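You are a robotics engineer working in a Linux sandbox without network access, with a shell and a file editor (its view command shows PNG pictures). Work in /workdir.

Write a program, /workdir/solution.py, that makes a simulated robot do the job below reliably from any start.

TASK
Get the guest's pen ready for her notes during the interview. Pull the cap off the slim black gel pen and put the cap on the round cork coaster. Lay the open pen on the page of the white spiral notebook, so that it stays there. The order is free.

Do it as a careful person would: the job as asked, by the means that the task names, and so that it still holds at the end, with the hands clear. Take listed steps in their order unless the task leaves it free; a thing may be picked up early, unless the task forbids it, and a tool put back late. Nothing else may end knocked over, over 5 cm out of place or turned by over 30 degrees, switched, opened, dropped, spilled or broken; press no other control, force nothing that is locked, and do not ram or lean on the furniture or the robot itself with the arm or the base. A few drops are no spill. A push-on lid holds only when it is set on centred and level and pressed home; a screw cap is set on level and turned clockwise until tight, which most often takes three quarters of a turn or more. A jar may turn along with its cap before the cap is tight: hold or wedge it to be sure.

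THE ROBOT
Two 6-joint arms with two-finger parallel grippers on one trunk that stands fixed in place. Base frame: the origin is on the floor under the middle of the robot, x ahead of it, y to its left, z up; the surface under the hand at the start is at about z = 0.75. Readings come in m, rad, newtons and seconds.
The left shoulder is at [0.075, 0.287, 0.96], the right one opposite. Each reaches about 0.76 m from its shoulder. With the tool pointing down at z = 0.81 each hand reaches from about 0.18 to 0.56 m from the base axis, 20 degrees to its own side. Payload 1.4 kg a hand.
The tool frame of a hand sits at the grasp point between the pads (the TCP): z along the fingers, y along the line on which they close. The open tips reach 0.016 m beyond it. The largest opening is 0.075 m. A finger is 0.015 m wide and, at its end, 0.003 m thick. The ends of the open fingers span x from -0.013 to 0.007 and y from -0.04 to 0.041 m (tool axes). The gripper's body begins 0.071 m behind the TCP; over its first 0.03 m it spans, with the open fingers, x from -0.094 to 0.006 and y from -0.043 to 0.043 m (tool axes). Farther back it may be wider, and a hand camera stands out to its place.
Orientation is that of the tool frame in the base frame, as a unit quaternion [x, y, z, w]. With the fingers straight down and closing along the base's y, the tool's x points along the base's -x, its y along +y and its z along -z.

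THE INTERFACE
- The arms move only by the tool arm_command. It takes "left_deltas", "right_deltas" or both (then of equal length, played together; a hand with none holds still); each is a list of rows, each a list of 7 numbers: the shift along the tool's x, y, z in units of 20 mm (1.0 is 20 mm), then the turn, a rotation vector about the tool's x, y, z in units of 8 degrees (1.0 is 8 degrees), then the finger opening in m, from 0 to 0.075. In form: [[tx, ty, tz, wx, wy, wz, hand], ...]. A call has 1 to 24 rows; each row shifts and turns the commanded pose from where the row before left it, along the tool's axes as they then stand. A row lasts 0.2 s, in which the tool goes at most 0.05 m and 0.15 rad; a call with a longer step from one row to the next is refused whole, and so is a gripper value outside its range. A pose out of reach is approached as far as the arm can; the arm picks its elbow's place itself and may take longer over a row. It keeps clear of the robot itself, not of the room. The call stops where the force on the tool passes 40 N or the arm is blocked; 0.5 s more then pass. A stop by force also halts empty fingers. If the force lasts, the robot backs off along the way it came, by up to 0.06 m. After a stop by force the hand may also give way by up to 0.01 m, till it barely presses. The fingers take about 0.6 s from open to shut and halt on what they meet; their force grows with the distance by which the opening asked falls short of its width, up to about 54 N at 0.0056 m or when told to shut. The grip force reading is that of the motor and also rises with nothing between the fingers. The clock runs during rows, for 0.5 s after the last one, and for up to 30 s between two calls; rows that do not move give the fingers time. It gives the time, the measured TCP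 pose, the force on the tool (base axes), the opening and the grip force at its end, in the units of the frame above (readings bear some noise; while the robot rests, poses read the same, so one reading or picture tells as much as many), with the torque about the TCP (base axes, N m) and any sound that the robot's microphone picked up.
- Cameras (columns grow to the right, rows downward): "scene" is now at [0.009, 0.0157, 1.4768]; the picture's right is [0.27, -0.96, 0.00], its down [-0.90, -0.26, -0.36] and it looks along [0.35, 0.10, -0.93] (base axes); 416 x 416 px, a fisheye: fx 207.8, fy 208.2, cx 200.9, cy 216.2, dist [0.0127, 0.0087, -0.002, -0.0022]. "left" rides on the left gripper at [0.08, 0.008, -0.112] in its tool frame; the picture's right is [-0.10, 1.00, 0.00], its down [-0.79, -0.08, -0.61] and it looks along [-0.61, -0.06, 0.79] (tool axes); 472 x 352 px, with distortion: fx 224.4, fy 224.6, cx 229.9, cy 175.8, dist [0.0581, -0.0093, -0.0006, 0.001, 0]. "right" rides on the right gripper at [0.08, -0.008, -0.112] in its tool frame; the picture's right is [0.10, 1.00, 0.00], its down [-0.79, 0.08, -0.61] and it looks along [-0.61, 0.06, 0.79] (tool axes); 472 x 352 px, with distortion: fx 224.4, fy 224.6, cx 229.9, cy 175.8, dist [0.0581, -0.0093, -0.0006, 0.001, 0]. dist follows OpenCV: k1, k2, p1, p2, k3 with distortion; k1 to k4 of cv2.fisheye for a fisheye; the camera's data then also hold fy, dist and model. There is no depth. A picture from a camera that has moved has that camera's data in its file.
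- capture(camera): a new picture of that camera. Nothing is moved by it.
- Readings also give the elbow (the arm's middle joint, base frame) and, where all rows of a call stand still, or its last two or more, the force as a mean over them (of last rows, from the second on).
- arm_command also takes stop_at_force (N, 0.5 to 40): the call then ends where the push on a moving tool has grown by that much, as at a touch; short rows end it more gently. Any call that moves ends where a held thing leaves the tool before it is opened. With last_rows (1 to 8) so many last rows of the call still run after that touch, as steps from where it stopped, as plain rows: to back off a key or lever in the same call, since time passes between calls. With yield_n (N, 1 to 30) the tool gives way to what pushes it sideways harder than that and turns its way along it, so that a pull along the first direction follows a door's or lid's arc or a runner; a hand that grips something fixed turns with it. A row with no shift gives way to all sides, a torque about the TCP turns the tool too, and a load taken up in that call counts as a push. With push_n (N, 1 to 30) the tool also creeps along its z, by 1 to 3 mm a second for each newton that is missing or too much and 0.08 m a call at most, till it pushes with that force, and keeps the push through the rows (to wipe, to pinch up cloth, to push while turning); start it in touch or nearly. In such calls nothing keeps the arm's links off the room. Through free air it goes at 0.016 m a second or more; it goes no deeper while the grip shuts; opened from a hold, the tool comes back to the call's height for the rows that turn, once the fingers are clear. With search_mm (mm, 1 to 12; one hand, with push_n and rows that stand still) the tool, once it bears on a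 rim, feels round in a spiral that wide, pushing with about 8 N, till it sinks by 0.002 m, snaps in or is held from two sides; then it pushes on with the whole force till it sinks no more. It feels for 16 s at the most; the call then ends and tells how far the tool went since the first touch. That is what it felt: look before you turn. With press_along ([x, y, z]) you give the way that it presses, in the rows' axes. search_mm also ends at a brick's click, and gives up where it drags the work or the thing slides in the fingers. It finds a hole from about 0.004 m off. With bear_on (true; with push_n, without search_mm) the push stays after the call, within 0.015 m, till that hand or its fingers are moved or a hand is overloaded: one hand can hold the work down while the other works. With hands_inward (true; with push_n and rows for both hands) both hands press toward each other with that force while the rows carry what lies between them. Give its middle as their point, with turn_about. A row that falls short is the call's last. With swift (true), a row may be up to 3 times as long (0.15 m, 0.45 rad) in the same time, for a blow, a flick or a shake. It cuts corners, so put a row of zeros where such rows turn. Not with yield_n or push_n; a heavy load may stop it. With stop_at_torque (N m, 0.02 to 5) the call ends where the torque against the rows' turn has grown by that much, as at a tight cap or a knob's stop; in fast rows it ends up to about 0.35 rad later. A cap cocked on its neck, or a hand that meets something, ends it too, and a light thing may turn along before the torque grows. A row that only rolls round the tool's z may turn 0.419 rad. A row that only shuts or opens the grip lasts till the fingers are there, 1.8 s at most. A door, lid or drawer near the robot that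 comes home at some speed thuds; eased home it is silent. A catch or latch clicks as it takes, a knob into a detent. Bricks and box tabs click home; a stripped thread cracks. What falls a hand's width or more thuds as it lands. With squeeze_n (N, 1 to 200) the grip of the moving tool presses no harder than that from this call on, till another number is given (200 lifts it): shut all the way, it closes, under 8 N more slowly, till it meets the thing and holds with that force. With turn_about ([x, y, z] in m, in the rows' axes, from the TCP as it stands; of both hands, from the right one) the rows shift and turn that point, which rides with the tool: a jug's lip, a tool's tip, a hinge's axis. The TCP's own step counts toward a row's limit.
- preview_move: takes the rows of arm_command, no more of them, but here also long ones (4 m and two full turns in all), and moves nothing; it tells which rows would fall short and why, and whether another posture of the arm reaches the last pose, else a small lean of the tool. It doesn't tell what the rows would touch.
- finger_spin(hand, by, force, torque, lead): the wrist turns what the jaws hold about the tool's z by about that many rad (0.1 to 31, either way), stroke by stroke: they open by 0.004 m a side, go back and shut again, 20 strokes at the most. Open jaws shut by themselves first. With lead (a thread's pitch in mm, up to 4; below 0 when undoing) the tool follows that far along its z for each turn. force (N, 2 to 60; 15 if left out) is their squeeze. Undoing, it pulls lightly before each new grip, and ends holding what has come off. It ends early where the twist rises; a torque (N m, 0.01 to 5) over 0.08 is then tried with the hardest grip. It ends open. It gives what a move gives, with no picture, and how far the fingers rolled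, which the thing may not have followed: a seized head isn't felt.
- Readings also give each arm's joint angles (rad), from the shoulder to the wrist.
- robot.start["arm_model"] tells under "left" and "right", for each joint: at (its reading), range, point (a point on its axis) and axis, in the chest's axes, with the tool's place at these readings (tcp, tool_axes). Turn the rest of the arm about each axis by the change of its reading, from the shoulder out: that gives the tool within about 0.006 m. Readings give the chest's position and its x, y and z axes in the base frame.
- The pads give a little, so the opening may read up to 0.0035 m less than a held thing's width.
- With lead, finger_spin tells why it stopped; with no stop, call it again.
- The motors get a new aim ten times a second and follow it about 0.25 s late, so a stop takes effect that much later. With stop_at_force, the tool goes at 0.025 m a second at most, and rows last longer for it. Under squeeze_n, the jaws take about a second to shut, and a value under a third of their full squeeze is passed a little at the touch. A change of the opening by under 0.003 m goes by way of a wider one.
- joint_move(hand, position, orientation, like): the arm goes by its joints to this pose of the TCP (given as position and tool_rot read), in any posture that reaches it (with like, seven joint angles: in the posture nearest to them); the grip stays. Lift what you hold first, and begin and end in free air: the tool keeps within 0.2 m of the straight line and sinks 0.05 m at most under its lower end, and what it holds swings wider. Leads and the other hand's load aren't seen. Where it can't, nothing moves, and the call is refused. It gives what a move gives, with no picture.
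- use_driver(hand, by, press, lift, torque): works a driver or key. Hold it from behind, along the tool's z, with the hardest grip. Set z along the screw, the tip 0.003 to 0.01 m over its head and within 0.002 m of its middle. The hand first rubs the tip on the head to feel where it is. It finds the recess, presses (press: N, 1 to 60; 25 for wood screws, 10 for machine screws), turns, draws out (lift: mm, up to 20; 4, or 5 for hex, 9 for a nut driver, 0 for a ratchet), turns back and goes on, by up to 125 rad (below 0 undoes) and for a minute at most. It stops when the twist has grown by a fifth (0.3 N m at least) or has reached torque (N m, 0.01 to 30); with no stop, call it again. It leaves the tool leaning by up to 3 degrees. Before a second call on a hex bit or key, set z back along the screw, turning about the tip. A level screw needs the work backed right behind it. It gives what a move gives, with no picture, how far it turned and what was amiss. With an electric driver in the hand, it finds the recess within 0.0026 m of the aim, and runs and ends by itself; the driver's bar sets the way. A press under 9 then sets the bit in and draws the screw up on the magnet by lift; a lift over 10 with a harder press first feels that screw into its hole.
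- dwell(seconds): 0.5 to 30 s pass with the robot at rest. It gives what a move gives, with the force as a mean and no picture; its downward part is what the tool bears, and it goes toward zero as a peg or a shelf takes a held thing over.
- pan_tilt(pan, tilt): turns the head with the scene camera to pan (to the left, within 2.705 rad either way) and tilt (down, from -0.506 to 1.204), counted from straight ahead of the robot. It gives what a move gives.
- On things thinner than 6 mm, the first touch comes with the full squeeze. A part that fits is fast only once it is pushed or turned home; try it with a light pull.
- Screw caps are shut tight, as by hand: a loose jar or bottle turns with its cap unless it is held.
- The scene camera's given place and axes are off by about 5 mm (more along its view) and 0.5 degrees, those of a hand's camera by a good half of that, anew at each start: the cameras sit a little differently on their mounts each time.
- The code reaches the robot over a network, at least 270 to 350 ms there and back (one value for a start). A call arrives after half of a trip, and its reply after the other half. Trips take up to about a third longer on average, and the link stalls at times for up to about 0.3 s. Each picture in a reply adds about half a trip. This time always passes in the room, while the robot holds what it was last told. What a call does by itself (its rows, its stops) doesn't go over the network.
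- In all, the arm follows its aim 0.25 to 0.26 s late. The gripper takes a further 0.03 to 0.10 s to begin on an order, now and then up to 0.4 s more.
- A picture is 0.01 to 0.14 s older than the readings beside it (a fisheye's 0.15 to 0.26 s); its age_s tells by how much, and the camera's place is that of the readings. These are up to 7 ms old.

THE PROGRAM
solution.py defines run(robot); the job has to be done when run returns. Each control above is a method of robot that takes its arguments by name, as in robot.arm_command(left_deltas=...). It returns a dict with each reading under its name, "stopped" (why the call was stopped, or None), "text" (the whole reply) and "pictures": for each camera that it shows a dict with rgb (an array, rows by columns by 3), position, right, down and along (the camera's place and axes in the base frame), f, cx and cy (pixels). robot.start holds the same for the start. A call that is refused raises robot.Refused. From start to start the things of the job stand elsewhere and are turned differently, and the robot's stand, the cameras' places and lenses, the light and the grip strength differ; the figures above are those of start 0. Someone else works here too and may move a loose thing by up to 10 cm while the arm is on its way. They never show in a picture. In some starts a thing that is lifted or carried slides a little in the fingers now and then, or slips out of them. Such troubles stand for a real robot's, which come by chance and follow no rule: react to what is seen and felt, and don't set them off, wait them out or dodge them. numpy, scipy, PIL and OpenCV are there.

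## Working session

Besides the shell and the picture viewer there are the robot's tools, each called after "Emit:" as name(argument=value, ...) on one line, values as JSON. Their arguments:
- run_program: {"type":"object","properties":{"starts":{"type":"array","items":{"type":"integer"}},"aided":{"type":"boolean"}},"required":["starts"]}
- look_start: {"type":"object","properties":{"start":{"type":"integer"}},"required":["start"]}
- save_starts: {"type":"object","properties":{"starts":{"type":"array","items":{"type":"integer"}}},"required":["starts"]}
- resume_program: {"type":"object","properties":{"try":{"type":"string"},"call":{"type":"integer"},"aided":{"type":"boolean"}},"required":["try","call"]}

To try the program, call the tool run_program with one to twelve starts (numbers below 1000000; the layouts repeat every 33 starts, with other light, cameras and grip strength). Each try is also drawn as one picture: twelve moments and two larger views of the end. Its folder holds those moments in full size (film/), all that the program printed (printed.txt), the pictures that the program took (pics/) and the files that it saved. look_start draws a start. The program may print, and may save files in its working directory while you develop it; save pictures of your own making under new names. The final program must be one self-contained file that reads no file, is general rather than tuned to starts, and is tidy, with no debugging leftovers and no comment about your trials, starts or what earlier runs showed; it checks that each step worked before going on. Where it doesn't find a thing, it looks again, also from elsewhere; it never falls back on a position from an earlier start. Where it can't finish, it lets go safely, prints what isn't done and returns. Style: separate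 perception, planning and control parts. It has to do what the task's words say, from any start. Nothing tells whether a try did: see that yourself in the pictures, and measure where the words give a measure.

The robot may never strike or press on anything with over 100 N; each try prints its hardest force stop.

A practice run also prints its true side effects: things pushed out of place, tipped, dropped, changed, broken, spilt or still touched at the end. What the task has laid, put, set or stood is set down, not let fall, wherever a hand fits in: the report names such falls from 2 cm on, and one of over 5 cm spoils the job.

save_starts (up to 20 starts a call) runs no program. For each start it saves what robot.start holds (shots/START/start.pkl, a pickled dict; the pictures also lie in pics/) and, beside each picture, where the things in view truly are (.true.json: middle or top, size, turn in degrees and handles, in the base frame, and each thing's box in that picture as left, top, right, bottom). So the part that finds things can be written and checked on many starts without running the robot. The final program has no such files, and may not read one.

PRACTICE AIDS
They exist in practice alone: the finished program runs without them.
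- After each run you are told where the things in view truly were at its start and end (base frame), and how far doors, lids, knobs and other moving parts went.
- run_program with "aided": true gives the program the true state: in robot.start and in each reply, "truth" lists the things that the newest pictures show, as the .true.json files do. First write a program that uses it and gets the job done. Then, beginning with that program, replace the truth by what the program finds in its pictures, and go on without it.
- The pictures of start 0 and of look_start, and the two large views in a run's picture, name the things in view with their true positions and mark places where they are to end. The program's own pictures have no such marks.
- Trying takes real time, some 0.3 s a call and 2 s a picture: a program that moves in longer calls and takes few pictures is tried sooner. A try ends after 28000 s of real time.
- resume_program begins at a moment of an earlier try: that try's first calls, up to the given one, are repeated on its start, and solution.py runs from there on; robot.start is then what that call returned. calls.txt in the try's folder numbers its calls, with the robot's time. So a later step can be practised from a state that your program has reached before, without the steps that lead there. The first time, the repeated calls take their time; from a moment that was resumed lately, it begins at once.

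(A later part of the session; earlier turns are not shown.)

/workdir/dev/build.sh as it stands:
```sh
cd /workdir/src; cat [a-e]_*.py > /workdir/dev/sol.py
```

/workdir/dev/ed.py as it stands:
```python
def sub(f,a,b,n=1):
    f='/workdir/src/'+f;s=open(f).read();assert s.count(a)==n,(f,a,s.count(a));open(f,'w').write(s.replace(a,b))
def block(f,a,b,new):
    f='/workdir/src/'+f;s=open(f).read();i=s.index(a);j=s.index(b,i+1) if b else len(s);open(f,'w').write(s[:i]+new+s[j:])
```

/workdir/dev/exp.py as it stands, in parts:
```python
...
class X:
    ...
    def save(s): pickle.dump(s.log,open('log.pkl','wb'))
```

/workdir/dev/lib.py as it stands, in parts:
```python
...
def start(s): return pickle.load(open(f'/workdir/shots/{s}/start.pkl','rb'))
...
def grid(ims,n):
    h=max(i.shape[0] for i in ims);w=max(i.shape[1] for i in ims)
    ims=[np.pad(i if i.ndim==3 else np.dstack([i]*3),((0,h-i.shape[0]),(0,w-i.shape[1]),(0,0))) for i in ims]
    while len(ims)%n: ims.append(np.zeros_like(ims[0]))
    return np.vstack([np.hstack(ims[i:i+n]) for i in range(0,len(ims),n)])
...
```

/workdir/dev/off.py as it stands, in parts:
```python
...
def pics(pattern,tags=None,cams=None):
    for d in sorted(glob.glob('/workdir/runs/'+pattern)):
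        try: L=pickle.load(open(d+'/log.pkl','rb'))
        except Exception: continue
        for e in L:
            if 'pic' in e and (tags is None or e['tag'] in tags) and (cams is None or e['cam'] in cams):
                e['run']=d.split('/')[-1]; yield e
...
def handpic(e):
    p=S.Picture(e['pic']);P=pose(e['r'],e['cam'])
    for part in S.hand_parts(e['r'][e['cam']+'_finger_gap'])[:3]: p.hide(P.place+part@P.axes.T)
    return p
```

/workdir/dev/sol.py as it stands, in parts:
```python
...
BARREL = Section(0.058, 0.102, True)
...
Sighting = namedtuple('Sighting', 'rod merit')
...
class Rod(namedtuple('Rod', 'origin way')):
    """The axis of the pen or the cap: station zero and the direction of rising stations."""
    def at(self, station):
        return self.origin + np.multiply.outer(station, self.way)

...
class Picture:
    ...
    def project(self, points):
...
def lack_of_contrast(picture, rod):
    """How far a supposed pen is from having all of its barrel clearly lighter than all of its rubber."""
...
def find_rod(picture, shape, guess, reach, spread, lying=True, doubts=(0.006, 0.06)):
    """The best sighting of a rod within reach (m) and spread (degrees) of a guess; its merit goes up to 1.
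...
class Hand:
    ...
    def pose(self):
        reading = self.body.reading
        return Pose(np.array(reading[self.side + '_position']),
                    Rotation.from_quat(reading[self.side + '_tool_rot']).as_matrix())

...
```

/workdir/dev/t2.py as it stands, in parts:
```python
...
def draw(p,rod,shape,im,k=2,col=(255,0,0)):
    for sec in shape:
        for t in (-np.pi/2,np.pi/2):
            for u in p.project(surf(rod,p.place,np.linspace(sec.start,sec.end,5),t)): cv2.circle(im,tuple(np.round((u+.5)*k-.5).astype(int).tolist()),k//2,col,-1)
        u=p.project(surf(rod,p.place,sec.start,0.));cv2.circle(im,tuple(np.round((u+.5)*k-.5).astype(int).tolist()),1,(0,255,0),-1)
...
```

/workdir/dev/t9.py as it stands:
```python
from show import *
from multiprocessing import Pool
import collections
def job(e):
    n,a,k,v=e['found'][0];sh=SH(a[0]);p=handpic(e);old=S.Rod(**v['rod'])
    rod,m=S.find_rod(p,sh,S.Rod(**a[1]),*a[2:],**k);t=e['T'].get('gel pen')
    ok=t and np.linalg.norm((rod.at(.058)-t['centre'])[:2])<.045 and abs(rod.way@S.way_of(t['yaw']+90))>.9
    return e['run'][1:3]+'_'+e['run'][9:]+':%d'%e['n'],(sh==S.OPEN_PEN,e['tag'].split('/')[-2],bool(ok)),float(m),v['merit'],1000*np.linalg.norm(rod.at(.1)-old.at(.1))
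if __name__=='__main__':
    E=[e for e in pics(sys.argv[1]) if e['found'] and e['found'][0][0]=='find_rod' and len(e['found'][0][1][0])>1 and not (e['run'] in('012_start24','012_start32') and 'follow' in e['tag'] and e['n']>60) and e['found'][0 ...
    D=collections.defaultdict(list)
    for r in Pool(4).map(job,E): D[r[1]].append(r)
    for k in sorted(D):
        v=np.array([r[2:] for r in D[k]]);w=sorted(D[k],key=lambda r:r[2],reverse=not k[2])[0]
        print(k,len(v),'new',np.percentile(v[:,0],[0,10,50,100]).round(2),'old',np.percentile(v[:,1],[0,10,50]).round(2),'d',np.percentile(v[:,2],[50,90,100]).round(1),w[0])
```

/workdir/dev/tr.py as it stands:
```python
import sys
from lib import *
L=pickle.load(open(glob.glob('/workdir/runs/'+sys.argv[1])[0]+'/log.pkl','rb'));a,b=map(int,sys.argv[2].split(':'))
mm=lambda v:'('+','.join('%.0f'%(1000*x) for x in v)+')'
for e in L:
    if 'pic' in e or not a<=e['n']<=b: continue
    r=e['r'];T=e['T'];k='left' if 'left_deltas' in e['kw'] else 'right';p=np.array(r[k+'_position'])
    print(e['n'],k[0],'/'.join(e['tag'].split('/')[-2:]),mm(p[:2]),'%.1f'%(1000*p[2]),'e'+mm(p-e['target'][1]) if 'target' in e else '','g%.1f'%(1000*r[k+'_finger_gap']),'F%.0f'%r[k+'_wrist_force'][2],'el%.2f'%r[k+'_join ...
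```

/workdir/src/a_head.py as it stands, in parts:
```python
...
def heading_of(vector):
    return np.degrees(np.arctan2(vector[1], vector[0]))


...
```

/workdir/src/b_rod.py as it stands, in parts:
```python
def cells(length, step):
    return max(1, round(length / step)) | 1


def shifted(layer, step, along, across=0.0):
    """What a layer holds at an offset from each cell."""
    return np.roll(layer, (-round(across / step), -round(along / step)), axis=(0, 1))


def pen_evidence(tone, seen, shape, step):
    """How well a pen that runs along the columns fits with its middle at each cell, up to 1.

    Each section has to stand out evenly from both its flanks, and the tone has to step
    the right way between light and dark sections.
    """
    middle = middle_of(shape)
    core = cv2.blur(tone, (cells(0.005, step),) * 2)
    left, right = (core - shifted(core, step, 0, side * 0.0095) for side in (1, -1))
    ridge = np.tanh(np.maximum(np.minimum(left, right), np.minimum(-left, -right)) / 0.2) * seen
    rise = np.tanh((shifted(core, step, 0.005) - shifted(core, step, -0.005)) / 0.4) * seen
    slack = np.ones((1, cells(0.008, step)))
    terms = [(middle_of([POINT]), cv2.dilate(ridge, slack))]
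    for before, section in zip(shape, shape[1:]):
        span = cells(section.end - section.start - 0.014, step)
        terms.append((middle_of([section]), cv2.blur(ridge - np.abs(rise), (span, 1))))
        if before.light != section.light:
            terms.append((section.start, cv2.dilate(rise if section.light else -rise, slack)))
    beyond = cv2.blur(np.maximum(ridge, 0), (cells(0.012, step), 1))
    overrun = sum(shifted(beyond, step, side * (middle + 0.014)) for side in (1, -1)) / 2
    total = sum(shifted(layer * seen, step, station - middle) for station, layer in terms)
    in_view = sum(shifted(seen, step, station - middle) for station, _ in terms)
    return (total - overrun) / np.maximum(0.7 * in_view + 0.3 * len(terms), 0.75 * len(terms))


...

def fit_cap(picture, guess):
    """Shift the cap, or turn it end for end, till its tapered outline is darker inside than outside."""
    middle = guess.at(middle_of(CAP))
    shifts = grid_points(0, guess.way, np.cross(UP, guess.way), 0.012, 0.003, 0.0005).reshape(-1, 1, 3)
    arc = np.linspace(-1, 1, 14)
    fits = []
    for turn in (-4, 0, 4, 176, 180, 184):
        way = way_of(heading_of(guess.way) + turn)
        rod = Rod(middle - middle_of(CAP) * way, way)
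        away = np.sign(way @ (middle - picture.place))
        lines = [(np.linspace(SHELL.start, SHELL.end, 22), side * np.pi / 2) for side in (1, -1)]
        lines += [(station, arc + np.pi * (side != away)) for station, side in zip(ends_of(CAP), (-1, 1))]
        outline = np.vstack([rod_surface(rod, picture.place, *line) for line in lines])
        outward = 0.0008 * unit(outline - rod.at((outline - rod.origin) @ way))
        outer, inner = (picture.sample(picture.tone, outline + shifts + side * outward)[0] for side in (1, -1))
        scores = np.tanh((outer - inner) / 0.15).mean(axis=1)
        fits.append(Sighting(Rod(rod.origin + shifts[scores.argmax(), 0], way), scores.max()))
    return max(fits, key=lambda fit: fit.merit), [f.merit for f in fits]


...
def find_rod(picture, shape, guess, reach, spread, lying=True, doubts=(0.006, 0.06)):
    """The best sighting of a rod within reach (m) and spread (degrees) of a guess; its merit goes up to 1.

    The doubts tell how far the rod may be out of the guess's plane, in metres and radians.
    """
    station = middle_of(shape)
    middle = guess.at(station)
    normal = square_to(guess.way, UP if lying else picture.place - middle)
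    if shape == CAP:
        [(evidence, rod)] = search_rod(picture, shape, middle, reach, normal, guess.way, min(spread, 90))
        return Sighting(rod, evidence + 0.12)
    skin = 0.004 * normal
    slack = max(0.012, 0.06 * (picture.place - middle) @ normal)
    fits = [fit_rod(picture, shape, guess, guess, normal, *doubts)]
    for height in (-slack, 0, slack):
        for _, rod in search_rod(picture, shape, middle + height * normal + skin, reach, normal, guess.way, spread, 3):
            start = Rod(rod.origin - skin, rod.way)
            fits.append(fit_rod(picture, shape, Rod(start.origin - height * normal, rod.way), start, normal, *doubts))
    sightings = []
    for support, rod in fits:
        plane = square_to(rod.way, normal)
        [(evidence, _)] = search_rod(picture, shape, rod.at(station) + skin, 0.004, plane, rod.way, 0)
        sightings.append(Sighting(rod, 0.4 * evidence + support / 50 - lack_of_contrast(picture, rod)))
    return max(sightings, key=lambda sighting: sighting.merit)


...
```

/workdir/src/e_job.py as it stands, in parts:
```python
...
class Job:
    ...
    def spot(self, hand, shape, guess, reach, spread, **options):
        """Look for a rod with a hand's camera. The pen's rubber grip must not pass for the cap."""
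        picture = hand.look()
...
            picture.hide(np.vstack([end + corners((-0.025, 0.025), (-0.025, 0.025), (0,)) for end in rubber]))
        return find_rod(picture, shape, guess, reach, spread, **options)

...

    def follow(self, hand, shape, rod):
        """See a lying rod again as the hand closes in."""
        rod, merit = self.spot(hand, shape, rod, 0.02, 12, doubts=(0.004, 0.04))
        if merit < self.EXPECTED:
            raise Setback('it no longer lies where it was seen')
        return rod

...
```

View /workdir/m.png

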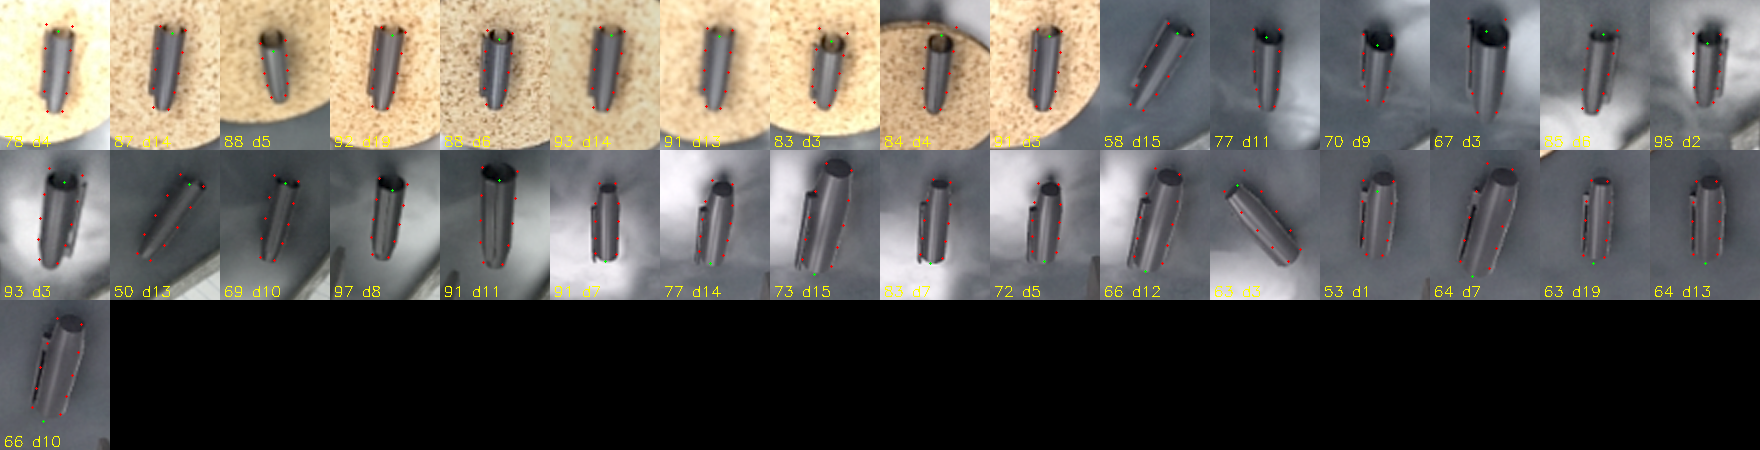

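```bash
cd /workdir/dev; python - <<'E'
from show import *
ims=[]
for e in pics('013_start32'):
  if e['n'] in (59,79):
    n,a,k,v=e['found'][0];p=handpic(e);g=S.Rod(**a[1])
    f=S.fit_rod
    def w(pic,sh,guess,start,*r):
        s,rod=f(pic,sh,guess,start,*r)
        if e['n']==59: print(p.project(start.at(np.array([0,.058,.12]))).round().ravel(),p.project(rod.at(np.array([0,.058,.12]))).round().ravel(),round(s,1),round(S.lack_of_contrast(p,rod),2),rod.at(.06)[2].round(3))
        return s,rod
    S.fit_rod=w;r,m=S.find_rod(p,S.OPEN_PEN,g,*a[2:]);S.fit_rod=f;print(m)
    im=cv2.resize(e['pic']['rgb'],None,fx=4,fy=4,interpolation=cv2.INTER_CUBIC);draw(p,r,S.OPEN_PEN,im,4);ims.append(im[100:700,760:1160])
save(grid(ims,2),'/workdir/m.png')
E
```

```text
[222.  46. 228. 104. 233. 143.] [219.  48. 229. 105. 236. 144.] 16.6 0.53 0.756
[228.  42. 233.  99. 237. 138.] [235.  30. 235.  95. 236. 137.] 5.4 0.25 0.756
[235. 142. 235. 109. 234.  54.] [233. 144. 235. 108. 237.  48.] 5.7 0.48 0.756
[230. 111. 233.  62. 238. -27.] [228. 117. 228.  66. 226. -32.] 8.7 0.74 0.758
[228.  34. 233.  97. 237. 139.] [222.  31. 231.  96. 238. 140.] 8.5 0.24 0.758
[236. 143. 233. 107. 227.  45.] [234. 144. 230. 108. 224.  47.] 6.1 0.6 0.755
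[239. 120. 227.  71. 205. -18.] [232. 114. 226.  64. 215. -32.] 7.6 0.5 0.755
[227.  34. 233. 101. 237. 144.] [223.  31. 229.  96. 233. 139.] 9.3 0.29 0.757
[219.  55. 234. 113. 244. 153.] [219.  48. 229. 105. 236. 144.] 16.0 0.57 0.755
[235. 142. 235. 103. 234.  33.] [231. 144. 234. 108. 238.  46.] 5.5 0.61 0.758
0.22164243
0.44901503711677804
```

View /workdir/m.png

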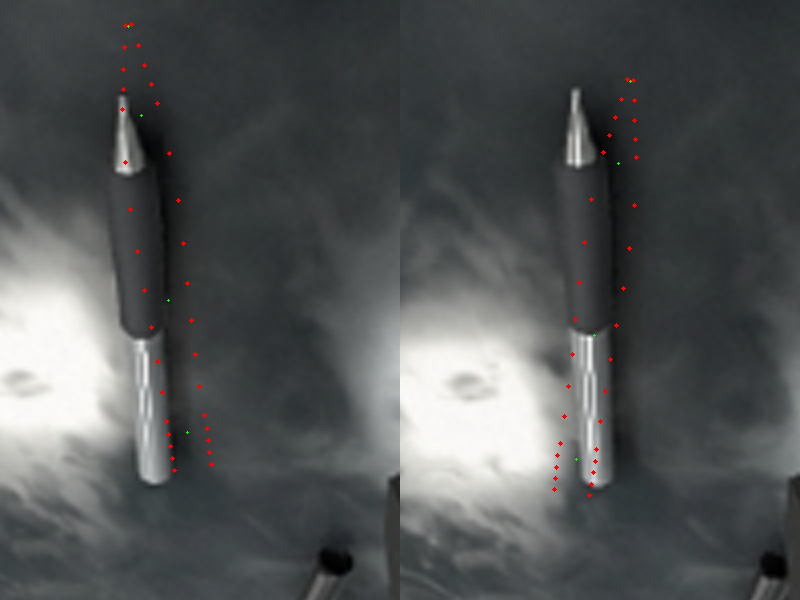

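```bash
cd /workdir/dev; python - <<'E'
from ed import *
sub('b_rod.py','''    return (total - overrun) / np.maximum(0.7 * in_view + 0.3 * len(terms), 0.75 * len(terms))
''','''    level = np.where(seen, cv2.blur(core, (cells(0.02, step), 1)), np.nan)
    contrast = shifted(level, step, BARREL.start + 0.015 - middle) - shifted(level, step, BARREL.start - 0.015 - middle)
    return ((total - overrun) / np.maximum(0.7 * in_view + 0.3 * len(terms), 0.75 * len(terms))
            - np.fmax(0, 0.45 - contrast))
''')
sub('b_rod.py','''def fit_cap(picture, guess):
    """Shift the cap, or turn it end for end, till its tapered outline is darker inside than outside."""''','''def fit_cap(picture, guess, either_way):
    """Shift and turn the cap till its tapered outline is darker inside than outside."""''')
sub('b_rod.py','for turn in (-4, 0, 4, 176, 180, 184):','for turn in (-4, 0, 4, 176, 180, 184) if either_way else (-4, 0, 4):')
sub('b_rod.py','return max(fits, key=lambda fit: fit.merit), [f.merit for f in fits]','return max(fits, key=lambda fit: fit.merit).rod')
sub('b_rod.py','return Sighting(rod, evidence + 0.12)','return Sighting(fit_cap(picture, rod, either_way=spread > 90), evidence + 0.12)')
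sub('e_job.py','''    def follow(self, hand, shape, rod):
        """See a lying rod again as the hand closes in."""
        rod, merit = self.spot(hand, shape, rod, 0.02, 12,''','''    def follow(self, hand, shape, rod, reach=0.02):
        """See a lying rod again as the hand closes in."""
        rod, merit = self.spot(hand, shape, rod, reach, 12,''')
E
sh build.sh; python t9.py '01[0-3]*'; python tr.py 013_start25 73:78 "gel pen"; python - <<'E'
from show import *
for e in pics('013_start25'):
  if e['n'] in (74,76):
    n,a,k,v=e['found'][0];P=pose(e['r'],'left');print(S.Rod(**v['rod']).at(.042),S.heading_of(v['rod']['way']),P.place,P.axes.round(2).T.tolist(),handpic(e).project(S.Rod(**a[1]).at(np.array([0,.12]))))
E
python show.py 013_start25 74:76
```

```text
(False, 'follow', True) 140 new [0.46 0.53 0.65 0.72] old [0.45 0.52 0.65] d [0.3 0.9 4.2] 11_14:15
(False, 'guesses', True) 30 new [0.49 0.74 0.84 0.9 ] old [0.49 0.74 0.84] d [0.3 2.5 5.3] 11_21:9
(False, 'hold_up', True) 30 new [0.38 0.45 0.55 0.6 ] old [0.35 0.41 0.55] d [ 0.6  5.9 26.7] 10_26:29
(False, 'inspect', True) 35 new [0.84 0.87 0.92 0.95] old [0.84 0.87 0.92] d [0.4 1.1 1.5] 11_10:11
(False, 'take_barrel', True) 60 new [0.66 0.74 0.78 0.87] old [0.54 0.72 0.78] d [0.3 2.1 8.1] 12_24:33
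(True, 'follow', False) 7 new [-0.22 -0.12  0.05  0.26] old [0.14 0.24 0.36] d [23.3 29.6 31.1] 12_25:115
(True, 'follow', True) 30 new [0.59 0.64 0.69 0.75] old [0.53 0.57 0.68] d [ 0.5  8.  29.3] 13_24:84
(True, 'guesses', False) 8 new [0.3  0.3  0.35 0.49] old [0.03 0.12 0.35] d [230.8 382.4 390.4] 13_32:72
(True, 'guesses', True) 4 new [0.31 0.38 0.55 0.67] old [0.36 0.4  0.53] d [ 3.2 14.  17.4] 12_25:133
(True, 'inspect', False) 67 new [0.13 0.22 0.36 0.51] old [0.19 0.38 0.5 ] d [ 89.4 172.4 232.8] 10_8:79
(True, 'inspect', True) 44 new [0.34 0.53 0.65 0.83] old [0.39 0.48 0.64] d [  0.6   5.8 129.8] 13_32:59
73 l travel/move (465,-81) 873.5 e(-0,-0,3) g74.9 F0 el0.85 pen(506,-135,755) 
75 l pick/move (457,-134) 808.4 e(-2,1,-1) g39.7 F1 el1.06 pen(463,-56,755) 
77 l back_off/move (432,-120) 867.5 e(-1,-1,-3) g39.7 F-1 el1.18 pen(463,-56,755) 
78 l travel/move (467,-94) 870.3 e(1,-1,2) g74.9 F-1 el0.92 pen(463,-56,755) 
[ 0.487 -0.132  0.752] 4.350795473003048 [ 0.465 -0.081  0.874] [[-0.97, -0.14, -0.2], [-0.06, 0.94, -0.35], [0.23, -0.32, -0.92]] [[225.956  32.833]
 [236.216 141.477]]
[ 0.499 -0.123  0.752] 0.3489773785871401 [ 0.457 -0.134  0.808] [[-0.9, -0.21, -0.39], [-0.07, 0.94, -0.34], [0.44, -0.28, -0.86]] [[253.185  89.16 ]
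 [253.44  171.336]]
2
```

View /workdir/m.png

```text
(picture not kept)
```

```bash
cd /workdir/dev; python - <<'E'
from ed import *
sub('e_job.py','def follow(self, hand, shape, rod, reach=0.02):','def follow(self, hand, shape, rod):')
sub('e_job.py','self.spot(hand, shape, rod, reach, 12,','self.spot(hand, shape, rod, 0.02, 12,')
E
sh build.sh; python - <<'E'
from show import *
for e in pics('013_start32'):
  if e['n'] in (59,79):
    n,a,k,v=e['found'][0];p=handpic(e);g=S.Rod(**a[1])
    f=S.fit_rod
    def w(pic,sh,guess,start,*r):
        s,rod=f(pic,sh,guess,start,*r)
        if e['n']==59: print(p.project(start.at(np.array([0,.058,.12]))).round().ravel(),p.project(rod.at(np.array([0,.058,.12]))).round().ravel(),round(s,1),round(S.lack_of_contrast(p,rod),2),rod.at(.06)[2].round(3))
        return s,rod
    S.fit_rod=w;r,m=S.find_rod(p,S.OPEN_PEN,g,*a[2:]);S.fit_rod=f;print(m)
E
```

```text
[222.  46. 228. 104. 233. 143.] [219.  48. 229. 105. 236. 144.] 16.6 0.53 0.756
[230.  40. 235.  98. 238. 137.] [235.  31. 235.  95. 236. 138.] 5.2 0.25 0.756
[230. 111. 233.  62. 238. -27.] [228. 117. 228.  66. 226. -32.] 8.7 0.74 0.758
[217.  49. 238. 103. 253. 142.] [218.  48. 236. 105. 248. 145.] 8.5 0.0 0.755
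[230.  37. 235.  99. 238. 140.] [234.  30. 235.  95. 236. 138.] 5.5 0.23 0.756
[239. 120. 227.  71. 205. -18.] [232. 114. 226.  64. 215. -32.] 7.6 0.5 0.755
[221.  56. 235. 111. 245. 149.] [219.  48. 231. 104. 238. 143.] 11.8 0.45 0.753
[229.  35. 235. 101. 238. 144.] [234.  30. 235.  95. 236. 138.] 5.4 0.23 0.757
[238. 124. 225.  72. 202. -24.] [238. 118. 220.  66. 187. -26.] 8.3 0.39 0.758
[221.  53. 235. 112. 245. 152.] [219.  48. 230. 104. 238. 143.] 12.7 0.5 0.754
0.34322820499298207
0.6580562247157793
```

```bash
cd /workdir/dev; python - <<'E'
from ed import *
sub('b_rod.py','''    ridge = np.tanh(np.maximum(np.minimum(left, right), np.minimum(-left, -right)) / 0.2) * seen
''','''    ridge = np.tanh(np.minimum(np.abs(left), np.abs(right)) / 0.2) * np.where(left * right > 0, 1, 0.25) * seen
''')
sub('b_rod.py','beyond = cv2.blur(np.maximum(ridge, 0), (cells(0.012, step), 1))','beyond = cv2.blur(ridge, (cells(0.012, step), 1))')
E
sh build.sh; python t9.py '01[0-3]*'
```

```text
(False, 'follow', True) 140 new [0.47 0.53 0.65 0.72] old [0.45 0.52 0.65] d [0.4 0.9 4.4] 13_33:15
(False, 'guesses', True) 30 new [0.49 0.74 0.84 0.9 ] old [0.49 0.74 0.84] d [0.5 2.5 5.3] 11_21:9
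(False, 'hold_up', True) 30 new [0.44 0.48 0.56 0.6 ] old [0.35 0.41 0.55] d [ 0.7  5.4 27.2] 10_26:29
(False, 'inspect', True) 35 new [0.85 0.87 0.92 0.95] old [0.84 0.87 0.92] d [0.4 1.2 1.5] 11_10:11
(False, 'take_barrel', True) 60 new [0.76 0.77 0.82 0.88] old [0.54 0.72 0.78] d [0.6 2.2 8.1] 11_9:34
(True, 'follow', False) 7 new [-0.2  -0.09  0.06  0.26] old [0.14 0.24 0.36] d [20.3 29.5 30.4] 12_25:115
(True, 'follow', True) 30 new [0.55 0.64 0.7  0.76] old [0.53 0.57 0.68] d [ 0.8 23.  29. ] 12_25:152
(True, 'guesses', False) 9 new [0.3  0.32 0.36 0.49] old [0.03 0.13 0.35] d [192.4 381.6 392. ] 13_32:72
(True, 'guesses', True) 3 new [0.54 0.55 0.57 0.67] old [0.49 0.51 0.57] d [ 5.8 15.1 17.4] 12_24:130
(True, 'inspect', False) 66 new [0.03 0.29 0.37 0.51] old [0.19 0.38 0.5 ] d [ 74.7 167.6 232.8] 13_32:67
(True, 'inspect', True) 45 new [0.43 0.52 0.64 0.83] old [0.39 0.48 0.64] d [  0.8   6.7 130.2] 13_25:81
```

```bash
cd /workdir && wc -l src/*.py && cat src/e_job.py
```

```text
  133 src/a_head.py
   52 src/b_perc.py
  218 src/b_rod.py
   60 src/b_tab.py
  211 src/c_plan.py
  199 src/d_ctl.py
  393 src/e_job.py
 1266 total
# ======================================================================================
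# The job
# ======================================================================================

class Job:
    """The steps of the job. Each checks its outcome and is taken up again after a setback."""

    TRIES = 8
    # The merit that a sighting needs: by itself, to be worth a closer look, and where the rod is expected.
    SURE, LIKELY, EXPECTED = 0.56, 0.47, 0.38
    GOALS = {CAP: 'put the cap on the coaster', OPEN_PEN: 'lay the open pen on the page'}

    def __init__(self, robot):
        self.body = Body(robot)
        self.left, self.right = self.hands = self.body.left, self.body.right
        self.capped = True
        self.places = {}
        self.bench = None
        self.trails = {}
        self.laid = set()
        self.done = set()
        self.given_up = set()
        # The loose cap's ends look alike, and its open end gives no hold: each try takes it elsewhere.
        self.cap_stations = itertools.cycle((0.127, 0.117, 0.135))

    # ----- Looking -----

    def survey(self):
        """With both arms aside, find the page and the coaster; the head turns on if one is not in view."""
        self.right.park()
        self.left.park()
        for pan, tilt in ((-0.2, 1.0), (0.3, 0.85), (-0.7, 0.85), (0.0, 1.2)):
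            self.body.call('pan_tilt', pan=pan, tilt=tilt)
            self.body.call('dwell', seconds=1.0)
            picture, middle = self.body.look(), 0.55 * way_of(np.degrees(pan) / 2)
            page, coaster = find_page(picture, middle, 0.38, 0.5), find_coaster(picture, middle, 0.5, 0.4)
            if page and coaster:
                self.places = {OPEN_PEN: page, CAP: coaster}
                return picture
        raise Stuck('the notebook or the coaster is not to be seen')

    def lying(self, shape, rod):
        """The rod brought down onto whatever is below it."""
        middle = rod.at(middle_of(shape))
        floor = max([TABLE_Z] + [place.middle[2] for place in self.places.values() if place.margin(middle) > 0])
        return rod.laid(middle_of(shape), floor)

    def spot(self, hand, shape, guess, reach, spread, **options):
        """Look for a rod with a hand's camera. The pen's rubber grip must not pass for the cap."""
        picture = hand.look()
        if shape == CAP and OPEN_PEN in self.trails:
            rubber = self.lying(OPEN_PEN, self.trails[OPEN_PEN][0]).at(ends_of([RUBBER]))
            picture.hide(np.vstack([end + corners((-0.025, 0.025), (-0.025, 0.025), (0,)) for end in rubber]))
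        return find_rod(picture, shape, guess, reach, spread, **options)

    def inspect(self, hand, shape, guess, expected=False):
        """Look round a guess from close above; what shows off to a side is looked at again squarely."""
        station = middle_of(shape)
        for reach in (0.12, 0.05):
            guess = self.lying(shape, guess)
            view = plan_view(hand.arm, guess.at(station), guess.way, 0.095 if shape == CAP else 0.125)
            if view is None:
                return None
            hand.back_off()
            hand.opening = 0.075
            hand.travel(view)
            rod, merit = self.spot(hand, shape, guess, reach, 40 if expected else 180)
            if (merit > (self.EXPECTED if expected else self.SURE)
                    and np.linalg.norm(rod.at(station) - guess.at(station)) < 0.04):
                self.trails[shape] = [rod]
                return rod
            if merit < self.LIKELY:
                return None
            guess, expected = rod, False
        return None

    def guesses(self, hand, shape):
        """Where a rod may lie: on its trail, round that, then what shows from high up all over the table."""
        trail = self.trails.get(shape, [])
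        yield from trail
        for last in trail[:1]:
            for heading in (180, 90, 0, -90):
                yield Rod(last.origin + 0.07 * way_of(heading), last.way)
        for bearing, radius in ((20, 0.33), (25, 0.42), (15, 0.22), (55, 0.3), (-15, 0.3)):
            hand.opening = 0.075
            hand.go_high(bearing, radius)
            way = way_of(hand.arm.inward * bearing)
            ahead = Rod(hand.arm.foot + (radius + 0.17 - middle_of(shape)) * way, way).laid(0, TABLE_Z)
            rod, merit = self.spot(hand, shape, ahead, 0.2, 180, doubts=(0.02, 0.06))
            if merit > (self.SURE if shape == CAP else self.LIKELY):
                yield rod

    def search(self, first_hand, shape):
        """Find a lying rod. Gives the hand that is over it, and the rod."""
        for hand in (first_hand, first_hand.other):
            if hand.thing is None:
                hand.other.park()
                for guess in self.guesses(hand, shape):
                    rod = self.inspect(hand, shape, guess)
                    if rod:
                        return hand, rod
        raise Stuck('the cap is not to be found' if shape == CAP else 'the pen is not to be found')

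    def follow(self, hand, shape, rod):
        """See a lying rod again as the hand closes in."""
        rod, merit = self.spot(hand, shape, rod, 0.02, 12, doubts=(0.004, 0.04))
        if merit < self.EXPECTED:
            raise Setback('it no longer lies where it was seen')
        return rod

    def place_now(self, hand, place):
        """Where the coaster or the page is seen while the hand is over it, or None."""
        if place is self.bench:
            return place
        if isinstance(place, Page):
            return find_page(self.body.look(), place.middle, 0.16, 0.2)
        return (find_coaster(hand.look(), place.middle, 0.13, 0.3)
                or find_coaster(self.body.look(), place.middle, 0.15, 0.2))

    def lies_in_place(self, hand, shape):
        """Whether the cap or the open pen, just let go, is seen within the rim of its place."""
        rod = self.inspect(hand, shape, self.trails[shape][0], expected=True)
        if rod is None:
            hand, rod = self.search(hand, shape)
        place = self.places[shape]
        if shape == CAP:
            place = self.place_now(hand, place) or place
        return place.margin(rod.at(ends_of(shape))).min() > -0.003

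    # ----- Handling -----

    def pick(self, hand, shape, rod, station, lean):
        """Close in on a lying rod by eye, grip it with the fingertips on the surface and lift it."""
        hand.opening = 0.04
        grasp = pick_pose(rod, station, lean)
        hand.move(grasp.shifted(0.05 * UP + 0.025 * square_to(UP, grasp.axes[:, 0])))
        rod = self.follow(hand, shape, rod)
        drift = np.zeros(3)
        for _ in range(3):
            for height in (0.03, 0.015):
                grasp = pick_pose(rod, station, lean).shifted(-drift)
                hand.move(grasp.shifted(height * UP))
                rod = self.follow(hand, shape, rod) if shape != CAP or height > 0.02 else rod
            hand.touch_down(grasp.place[2], press=0.012)
            drift = (drift + at_height(hand.pose.place - grasp.place, 0.0)) / 2
            seen = hand.pose.to_tool(rod if shape == CAP else self.follow(hand, shape, rod))
            off = seen.at(station) - GRIP_POINT
            if abs(off[1]) < 0.012 and abs(off @ seen.way) < (0.012 if shape == OPEN_PEN else 0.006):
                break
        else:
            raise Setback('the fingers keep coming down beside the grip')
        self.laid.discard(shape)
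        hand.opening = 0.02
        hand.play(hand.aim.shifted(-0.012 * abs(grasp.axes[2, 1]) * UP), [0.5, 1, 1])
        way = square_to(np.array([0.0, 1.0, 0.0]), seen.way)
        hand.grip(shape, Rod(GRIP_POINT + (off @ way - station) * way, way))
        hand.move(Pose(at_height(hand.pose.place, CARRY_Z + 0.006), grasp.axes))

    def hover(self, hand, place):
        """Carry the held rod over a place. Gives the pose that would lay it there, or None if there is none."""
        plan = plan_lay(hand.arm, hand.load, hand.thing, place)
        if plan is None:
            return None
        hand.move(plan[1].shifted(0.03 * UP))
        return plan[1]

    def lay(self, hand, place):
        """Set the held rod down on a place, after a look at where that is now. False if it is out of reach."""
        shape = hand.thing
        for _ in range(5):
            target = self.hover(hand, place)
            now = self.place_now(hand, place)
            if now is None:
                hand.move(hand.pose.shifted(0.01 * UP - 0.09 * way_of(WORK_HEADING)))
                now = self.place_now(hand, place)
                if now is None:
                    raise Setback('the place to lay it on is not to be seen')
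            elif np.linalg.norm(now.middle - place.middle) < 0.28 * place.margin(place.middle):
                break
            place = self.places[shape] = now
        else:
            raise Setback('the place to lay it on keeps moving')
        if target is None:
            return False
        hand.move(target.shifted(0.016 * UP))
        hand.touch_down(target.place[2], press=0.003)
        self.trails[shape] = [hand.pose.to_base(hand.load)]
        self.laid.add(shape)
        hand.release()
        hand.back_off()
        return True

    def hold_up(self, barrel_pitch):
        """Bring the capped pen to where the hands meet, level even if it has turned in the fingers."""
        right = self.right
        for _ in range(2):
            meeting = plan_meeting(self.left.arm, right.arm, right.load, self.trails[CAPPED_PEN][0], barrel_pitch)
            if meeting is None:
                raise Stuck('the hands cannot meet at the pen')
            right.move(meeting)
            pen = right.pose.to_base(right.load)
            rod, merit = self.spot(right, CAPPED_PEN, pen, 0.015, 8, lying=False, doubts=(0.01, 0.15))
            if merit < self.SURE or rod.way @ pen.way > np.cos(np.radians(6)):
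                return
            right.load = right.pose.to_tool(rod)

    def take_barrel(self, pitch):
        """Guide the left hand by its camera round the pen that the right hand holds up, and grip."""
        left = self.left
        pen = self.right.pose.to_base(self.right.load)
        left.opening = 0.05
        for distance, reach, doubts in ((0.09, 0.045, (0.02, 0.15)), (0.055, 0.02, (0.006, 0.05))):
            left.travel(barrel_view(pen, distance))
            pen, merit = self.spot(left, CAPPED_PEN, pen, reach, 20, lying=False, doubts=doubts)
            if merit < self.LIKELY:
                raise Setback('the left hand does not see the held pen')
        for back in (0.035, 0.018):
            grasp = barrel_pose(pen, pitch)
            left.move(grasp.shifted(-back * grasp.axes[:, 2]))
            pen, merit = track_pen(left.look(), pen)
            if merit < self.EXPECTED:
                raise Setback('the held pen is not between the left fingers')
        grasp = barrel_pose(pen, pitch)
        left.move(grasp)
        left.grip(CAPPED_PEN, grasp.to_tool(pen))

    # ----- Steps -----

    def fetch_by_cap(self):
        """Get the capped pen's cap into the right hand, first laying the pen where that is possible."""
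        for _ in range(3):
            finder, rod = self.search(self.right, CAPPED_PEN)
            near_end = min(rod.at(ends_of(CAPPED_PEN)), key=np.linalg.norm)
            self.bench = self.bench or Disc(at_height(near_end, TABLE_Z), 0.12)
            for hand, station in ((self.right, CAP_GRIP), (self.right, BARREL.start), (self.left, BARREL.start)):
                lean = plan_pick(hand.arm, rod, station, either_way=station != CAP_GRIP)
                if lean:
                    break
            else:
                raise Stuck('the pen lies out of reach')
            self.pick(hand, CAPPED_PEN, self.hand_over_view(finder, hand, CAPPED_PEN, rod), station, lean)
            if station == CAP_GRIP:
                return
            self.set_aside(hand)
        raise Stuck('the pen cannot be laid so that its cap is within reach')

    def hand_over_view(self, finder, hand, shape, rod):
        """The rod as seen by the hand that is to take it, if the other one found it."""
        if hand is not finder:
            finder.park()
            rod = self.inspect(hand, shape, rod, expected=True)
        if rod is None:
            raise Setback(f'the {hand.side} hand does not see what it is to take')
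        return rod

    def set_aside(self, hand):
        """Free a hand: what it holds stays in the other hand, or goes onto the table where the pen lay."""
        if hand.thing is not None and hand.thing == hand.other.thing:
            hand.release()
        elif hand.thing is not None:
            hand.other.park()
            below = Disc(at_height(hand.pose.place, TABLE_Z), self.bench.radius)
            if not self.lay(hand, self.bench):
                self.bench = below
                self.lay(hand, below)

    def uncap(self):
        """Lift the pen by its cap, take its barrel with the other hand and pull the two apart."""
        left, right = self.left, self.right
        if not self.capped:
            return
        self.set_aside(left)
        left.park()
        if right.thing is not None and np.linalg.norm(right.load.at(CAP_GRIP) - GRIP_POINT) > 0.02:
            self.set_aside(right)
        if right.thing is None:
            self.fetch_by_cap()
        pitch = plan_barrel_pitch(left.arm, self.places[OPEN_PEN])
        self.hold_up(pitch)
        self.take_barrel(pitch)
        span = np.linalg.norm(right.pose.place - left.pose.place)
        right.move(right.pose.shifted(0.055 * right.pose.to_base(right.load).way))
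        if not self.body.heard_pop and np.linalg.norm(right.pose.place - left.pose.place) < span + 0.045:
            raise Setback('the cap did not come off')
        self.note_uncapped()

    def note_uncapped(self):
        self.capped = False
        for hand, part in ((self.left, OPEN_PEN), (self.right, CAP)):
            if hand.thing is not None:
                hand.thing = part

    def make_room(self):
        """Part the hands: the right goes aside and the left waits over the page."""
        left, right = self.left, self.right
        right.park()
        if right.thing is not None and np.linalg.norm(right.pose.place - left.pose.place) < 0.16:
            right.move(right.pose.shifted(0.07 * way_of(-100)))
        left.park()
        if left.thing is not None and self.hover(left, self.places[OPEN_PEN]) is None:
            left.back_off()

    def fetch(self, first_hand, shape):
        """Pick up the lying cap or open pen, with a hand that also reaches its place if there is one."""
        finder, rod = self.search(first_hand, shape)
        station = next(self.cap_stations) if shape == CAP else PEN_GRIP
        usual = pick_pose(rod, station, (0, 28, 0)).to_tool(rod)
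        able = [hand for hand in self.hands if plan_lay(hand.arm, usual, shape, self.places[shape])]
        if not able:
            raise Stuck('the place is out of reach')
        for hand in sorted((finder, finder.other), key=lambda hand: hand not in able):
            lean = plan_pick(hand.arm, rod, station, either_way=True)
            if lean:
                return self.pick(hand, shape, self.hand_over_view(finder, hand, shape, rod), station, lean)
        raise Stuck('it lies out of reach')

    def deliver(self, shape):
        """Lay the cap or the open pen on its place and see it lie there."""
        hand = self.right if shape == CAP else self.left
        for _ in range(4):
            hand = hand.other if hand.other.thing == shape else hand
            hand.other.park()
            if hand.thing == shape and not self.lay(hand, self.places[shape]):
                self.set_aside(hand)
            if shape in self.laid and self.lies_in_place(hand, shape):
                return
            self.fetch(hand, shape)
        raise Stuck('it does not stay in its place')

    def deliver_both(self):
        """What is in a hand goes first. A part that cannot be done does not hold up the other."""
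        held = [hand.thing for hand in (self.right, self.left) if hand.thing is not None]
        for shape in held + [OPEN_PEN, CAP]:
            if shape not in self.done | self.given_up:
                try:
                    self.deliver(shape)
                    self.done.add(shape)
                except Stuck as reason:
                    print(f'Cannot {self.GOALS[shape]}: {reason}.')
                    self.given_up.add(shape)
            for hand in self.hands:
                if hand.thing == shape:
                    self.set_aside(hand)

    def clear_hands(self):
        for hand in self.hands:
            self.set_aside(hand)
            hand.park()

    def take_stock(self):
        """Note whether the cap has been heard to come off, and where a hand has lost what it held."""
        if self.capped and self.body.heard_pop:
            self.note_uncapped()
        for hand in self.hands:
            if hand.lost_load:
                self.trails[hand.thing] = hand.trail()
                hand.thing = hand.load = None

    def persist(self, step):
        for _ in range(self.TRIES):
            self.take_stock()
            try:
                return step()
            except Setback as setback:
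                print(f'Setback: {setback}.')
        raise Stuck('too many tries failed')

    def do(self):
        for step in (self.survey, self.uncap, self.make_room):
            self.persist(step)
        for _ in range(3):
            self.persist(self.deliver_both)
            picture = self.persist(self.survey)
            self.done = {shape for shape in self.done if bears_something(picture, self.places[shape])}
            if self.done | self.given_up == set(self.GOALS):
                return

    def undone(self):
        steps = ['pull the cap off the pen'] if self.capped else []
        return steps + [goal for shape, goal in self.GOALS.items() if shape not in self.done]


def run(robot):
    job = Job(robot)
    try:
        job.do()
    except Stuck as reason:
        print(f'Giving up: {reason}.')
    try:
        job.persist(job.clear_hands)
    except Stuck as reason:
        print(f'The hands could not be cleared: {reason}.')
    print('Not done: ' + '; '.join(job.undone()) + '.' if job.undone() else 'Done.')
```

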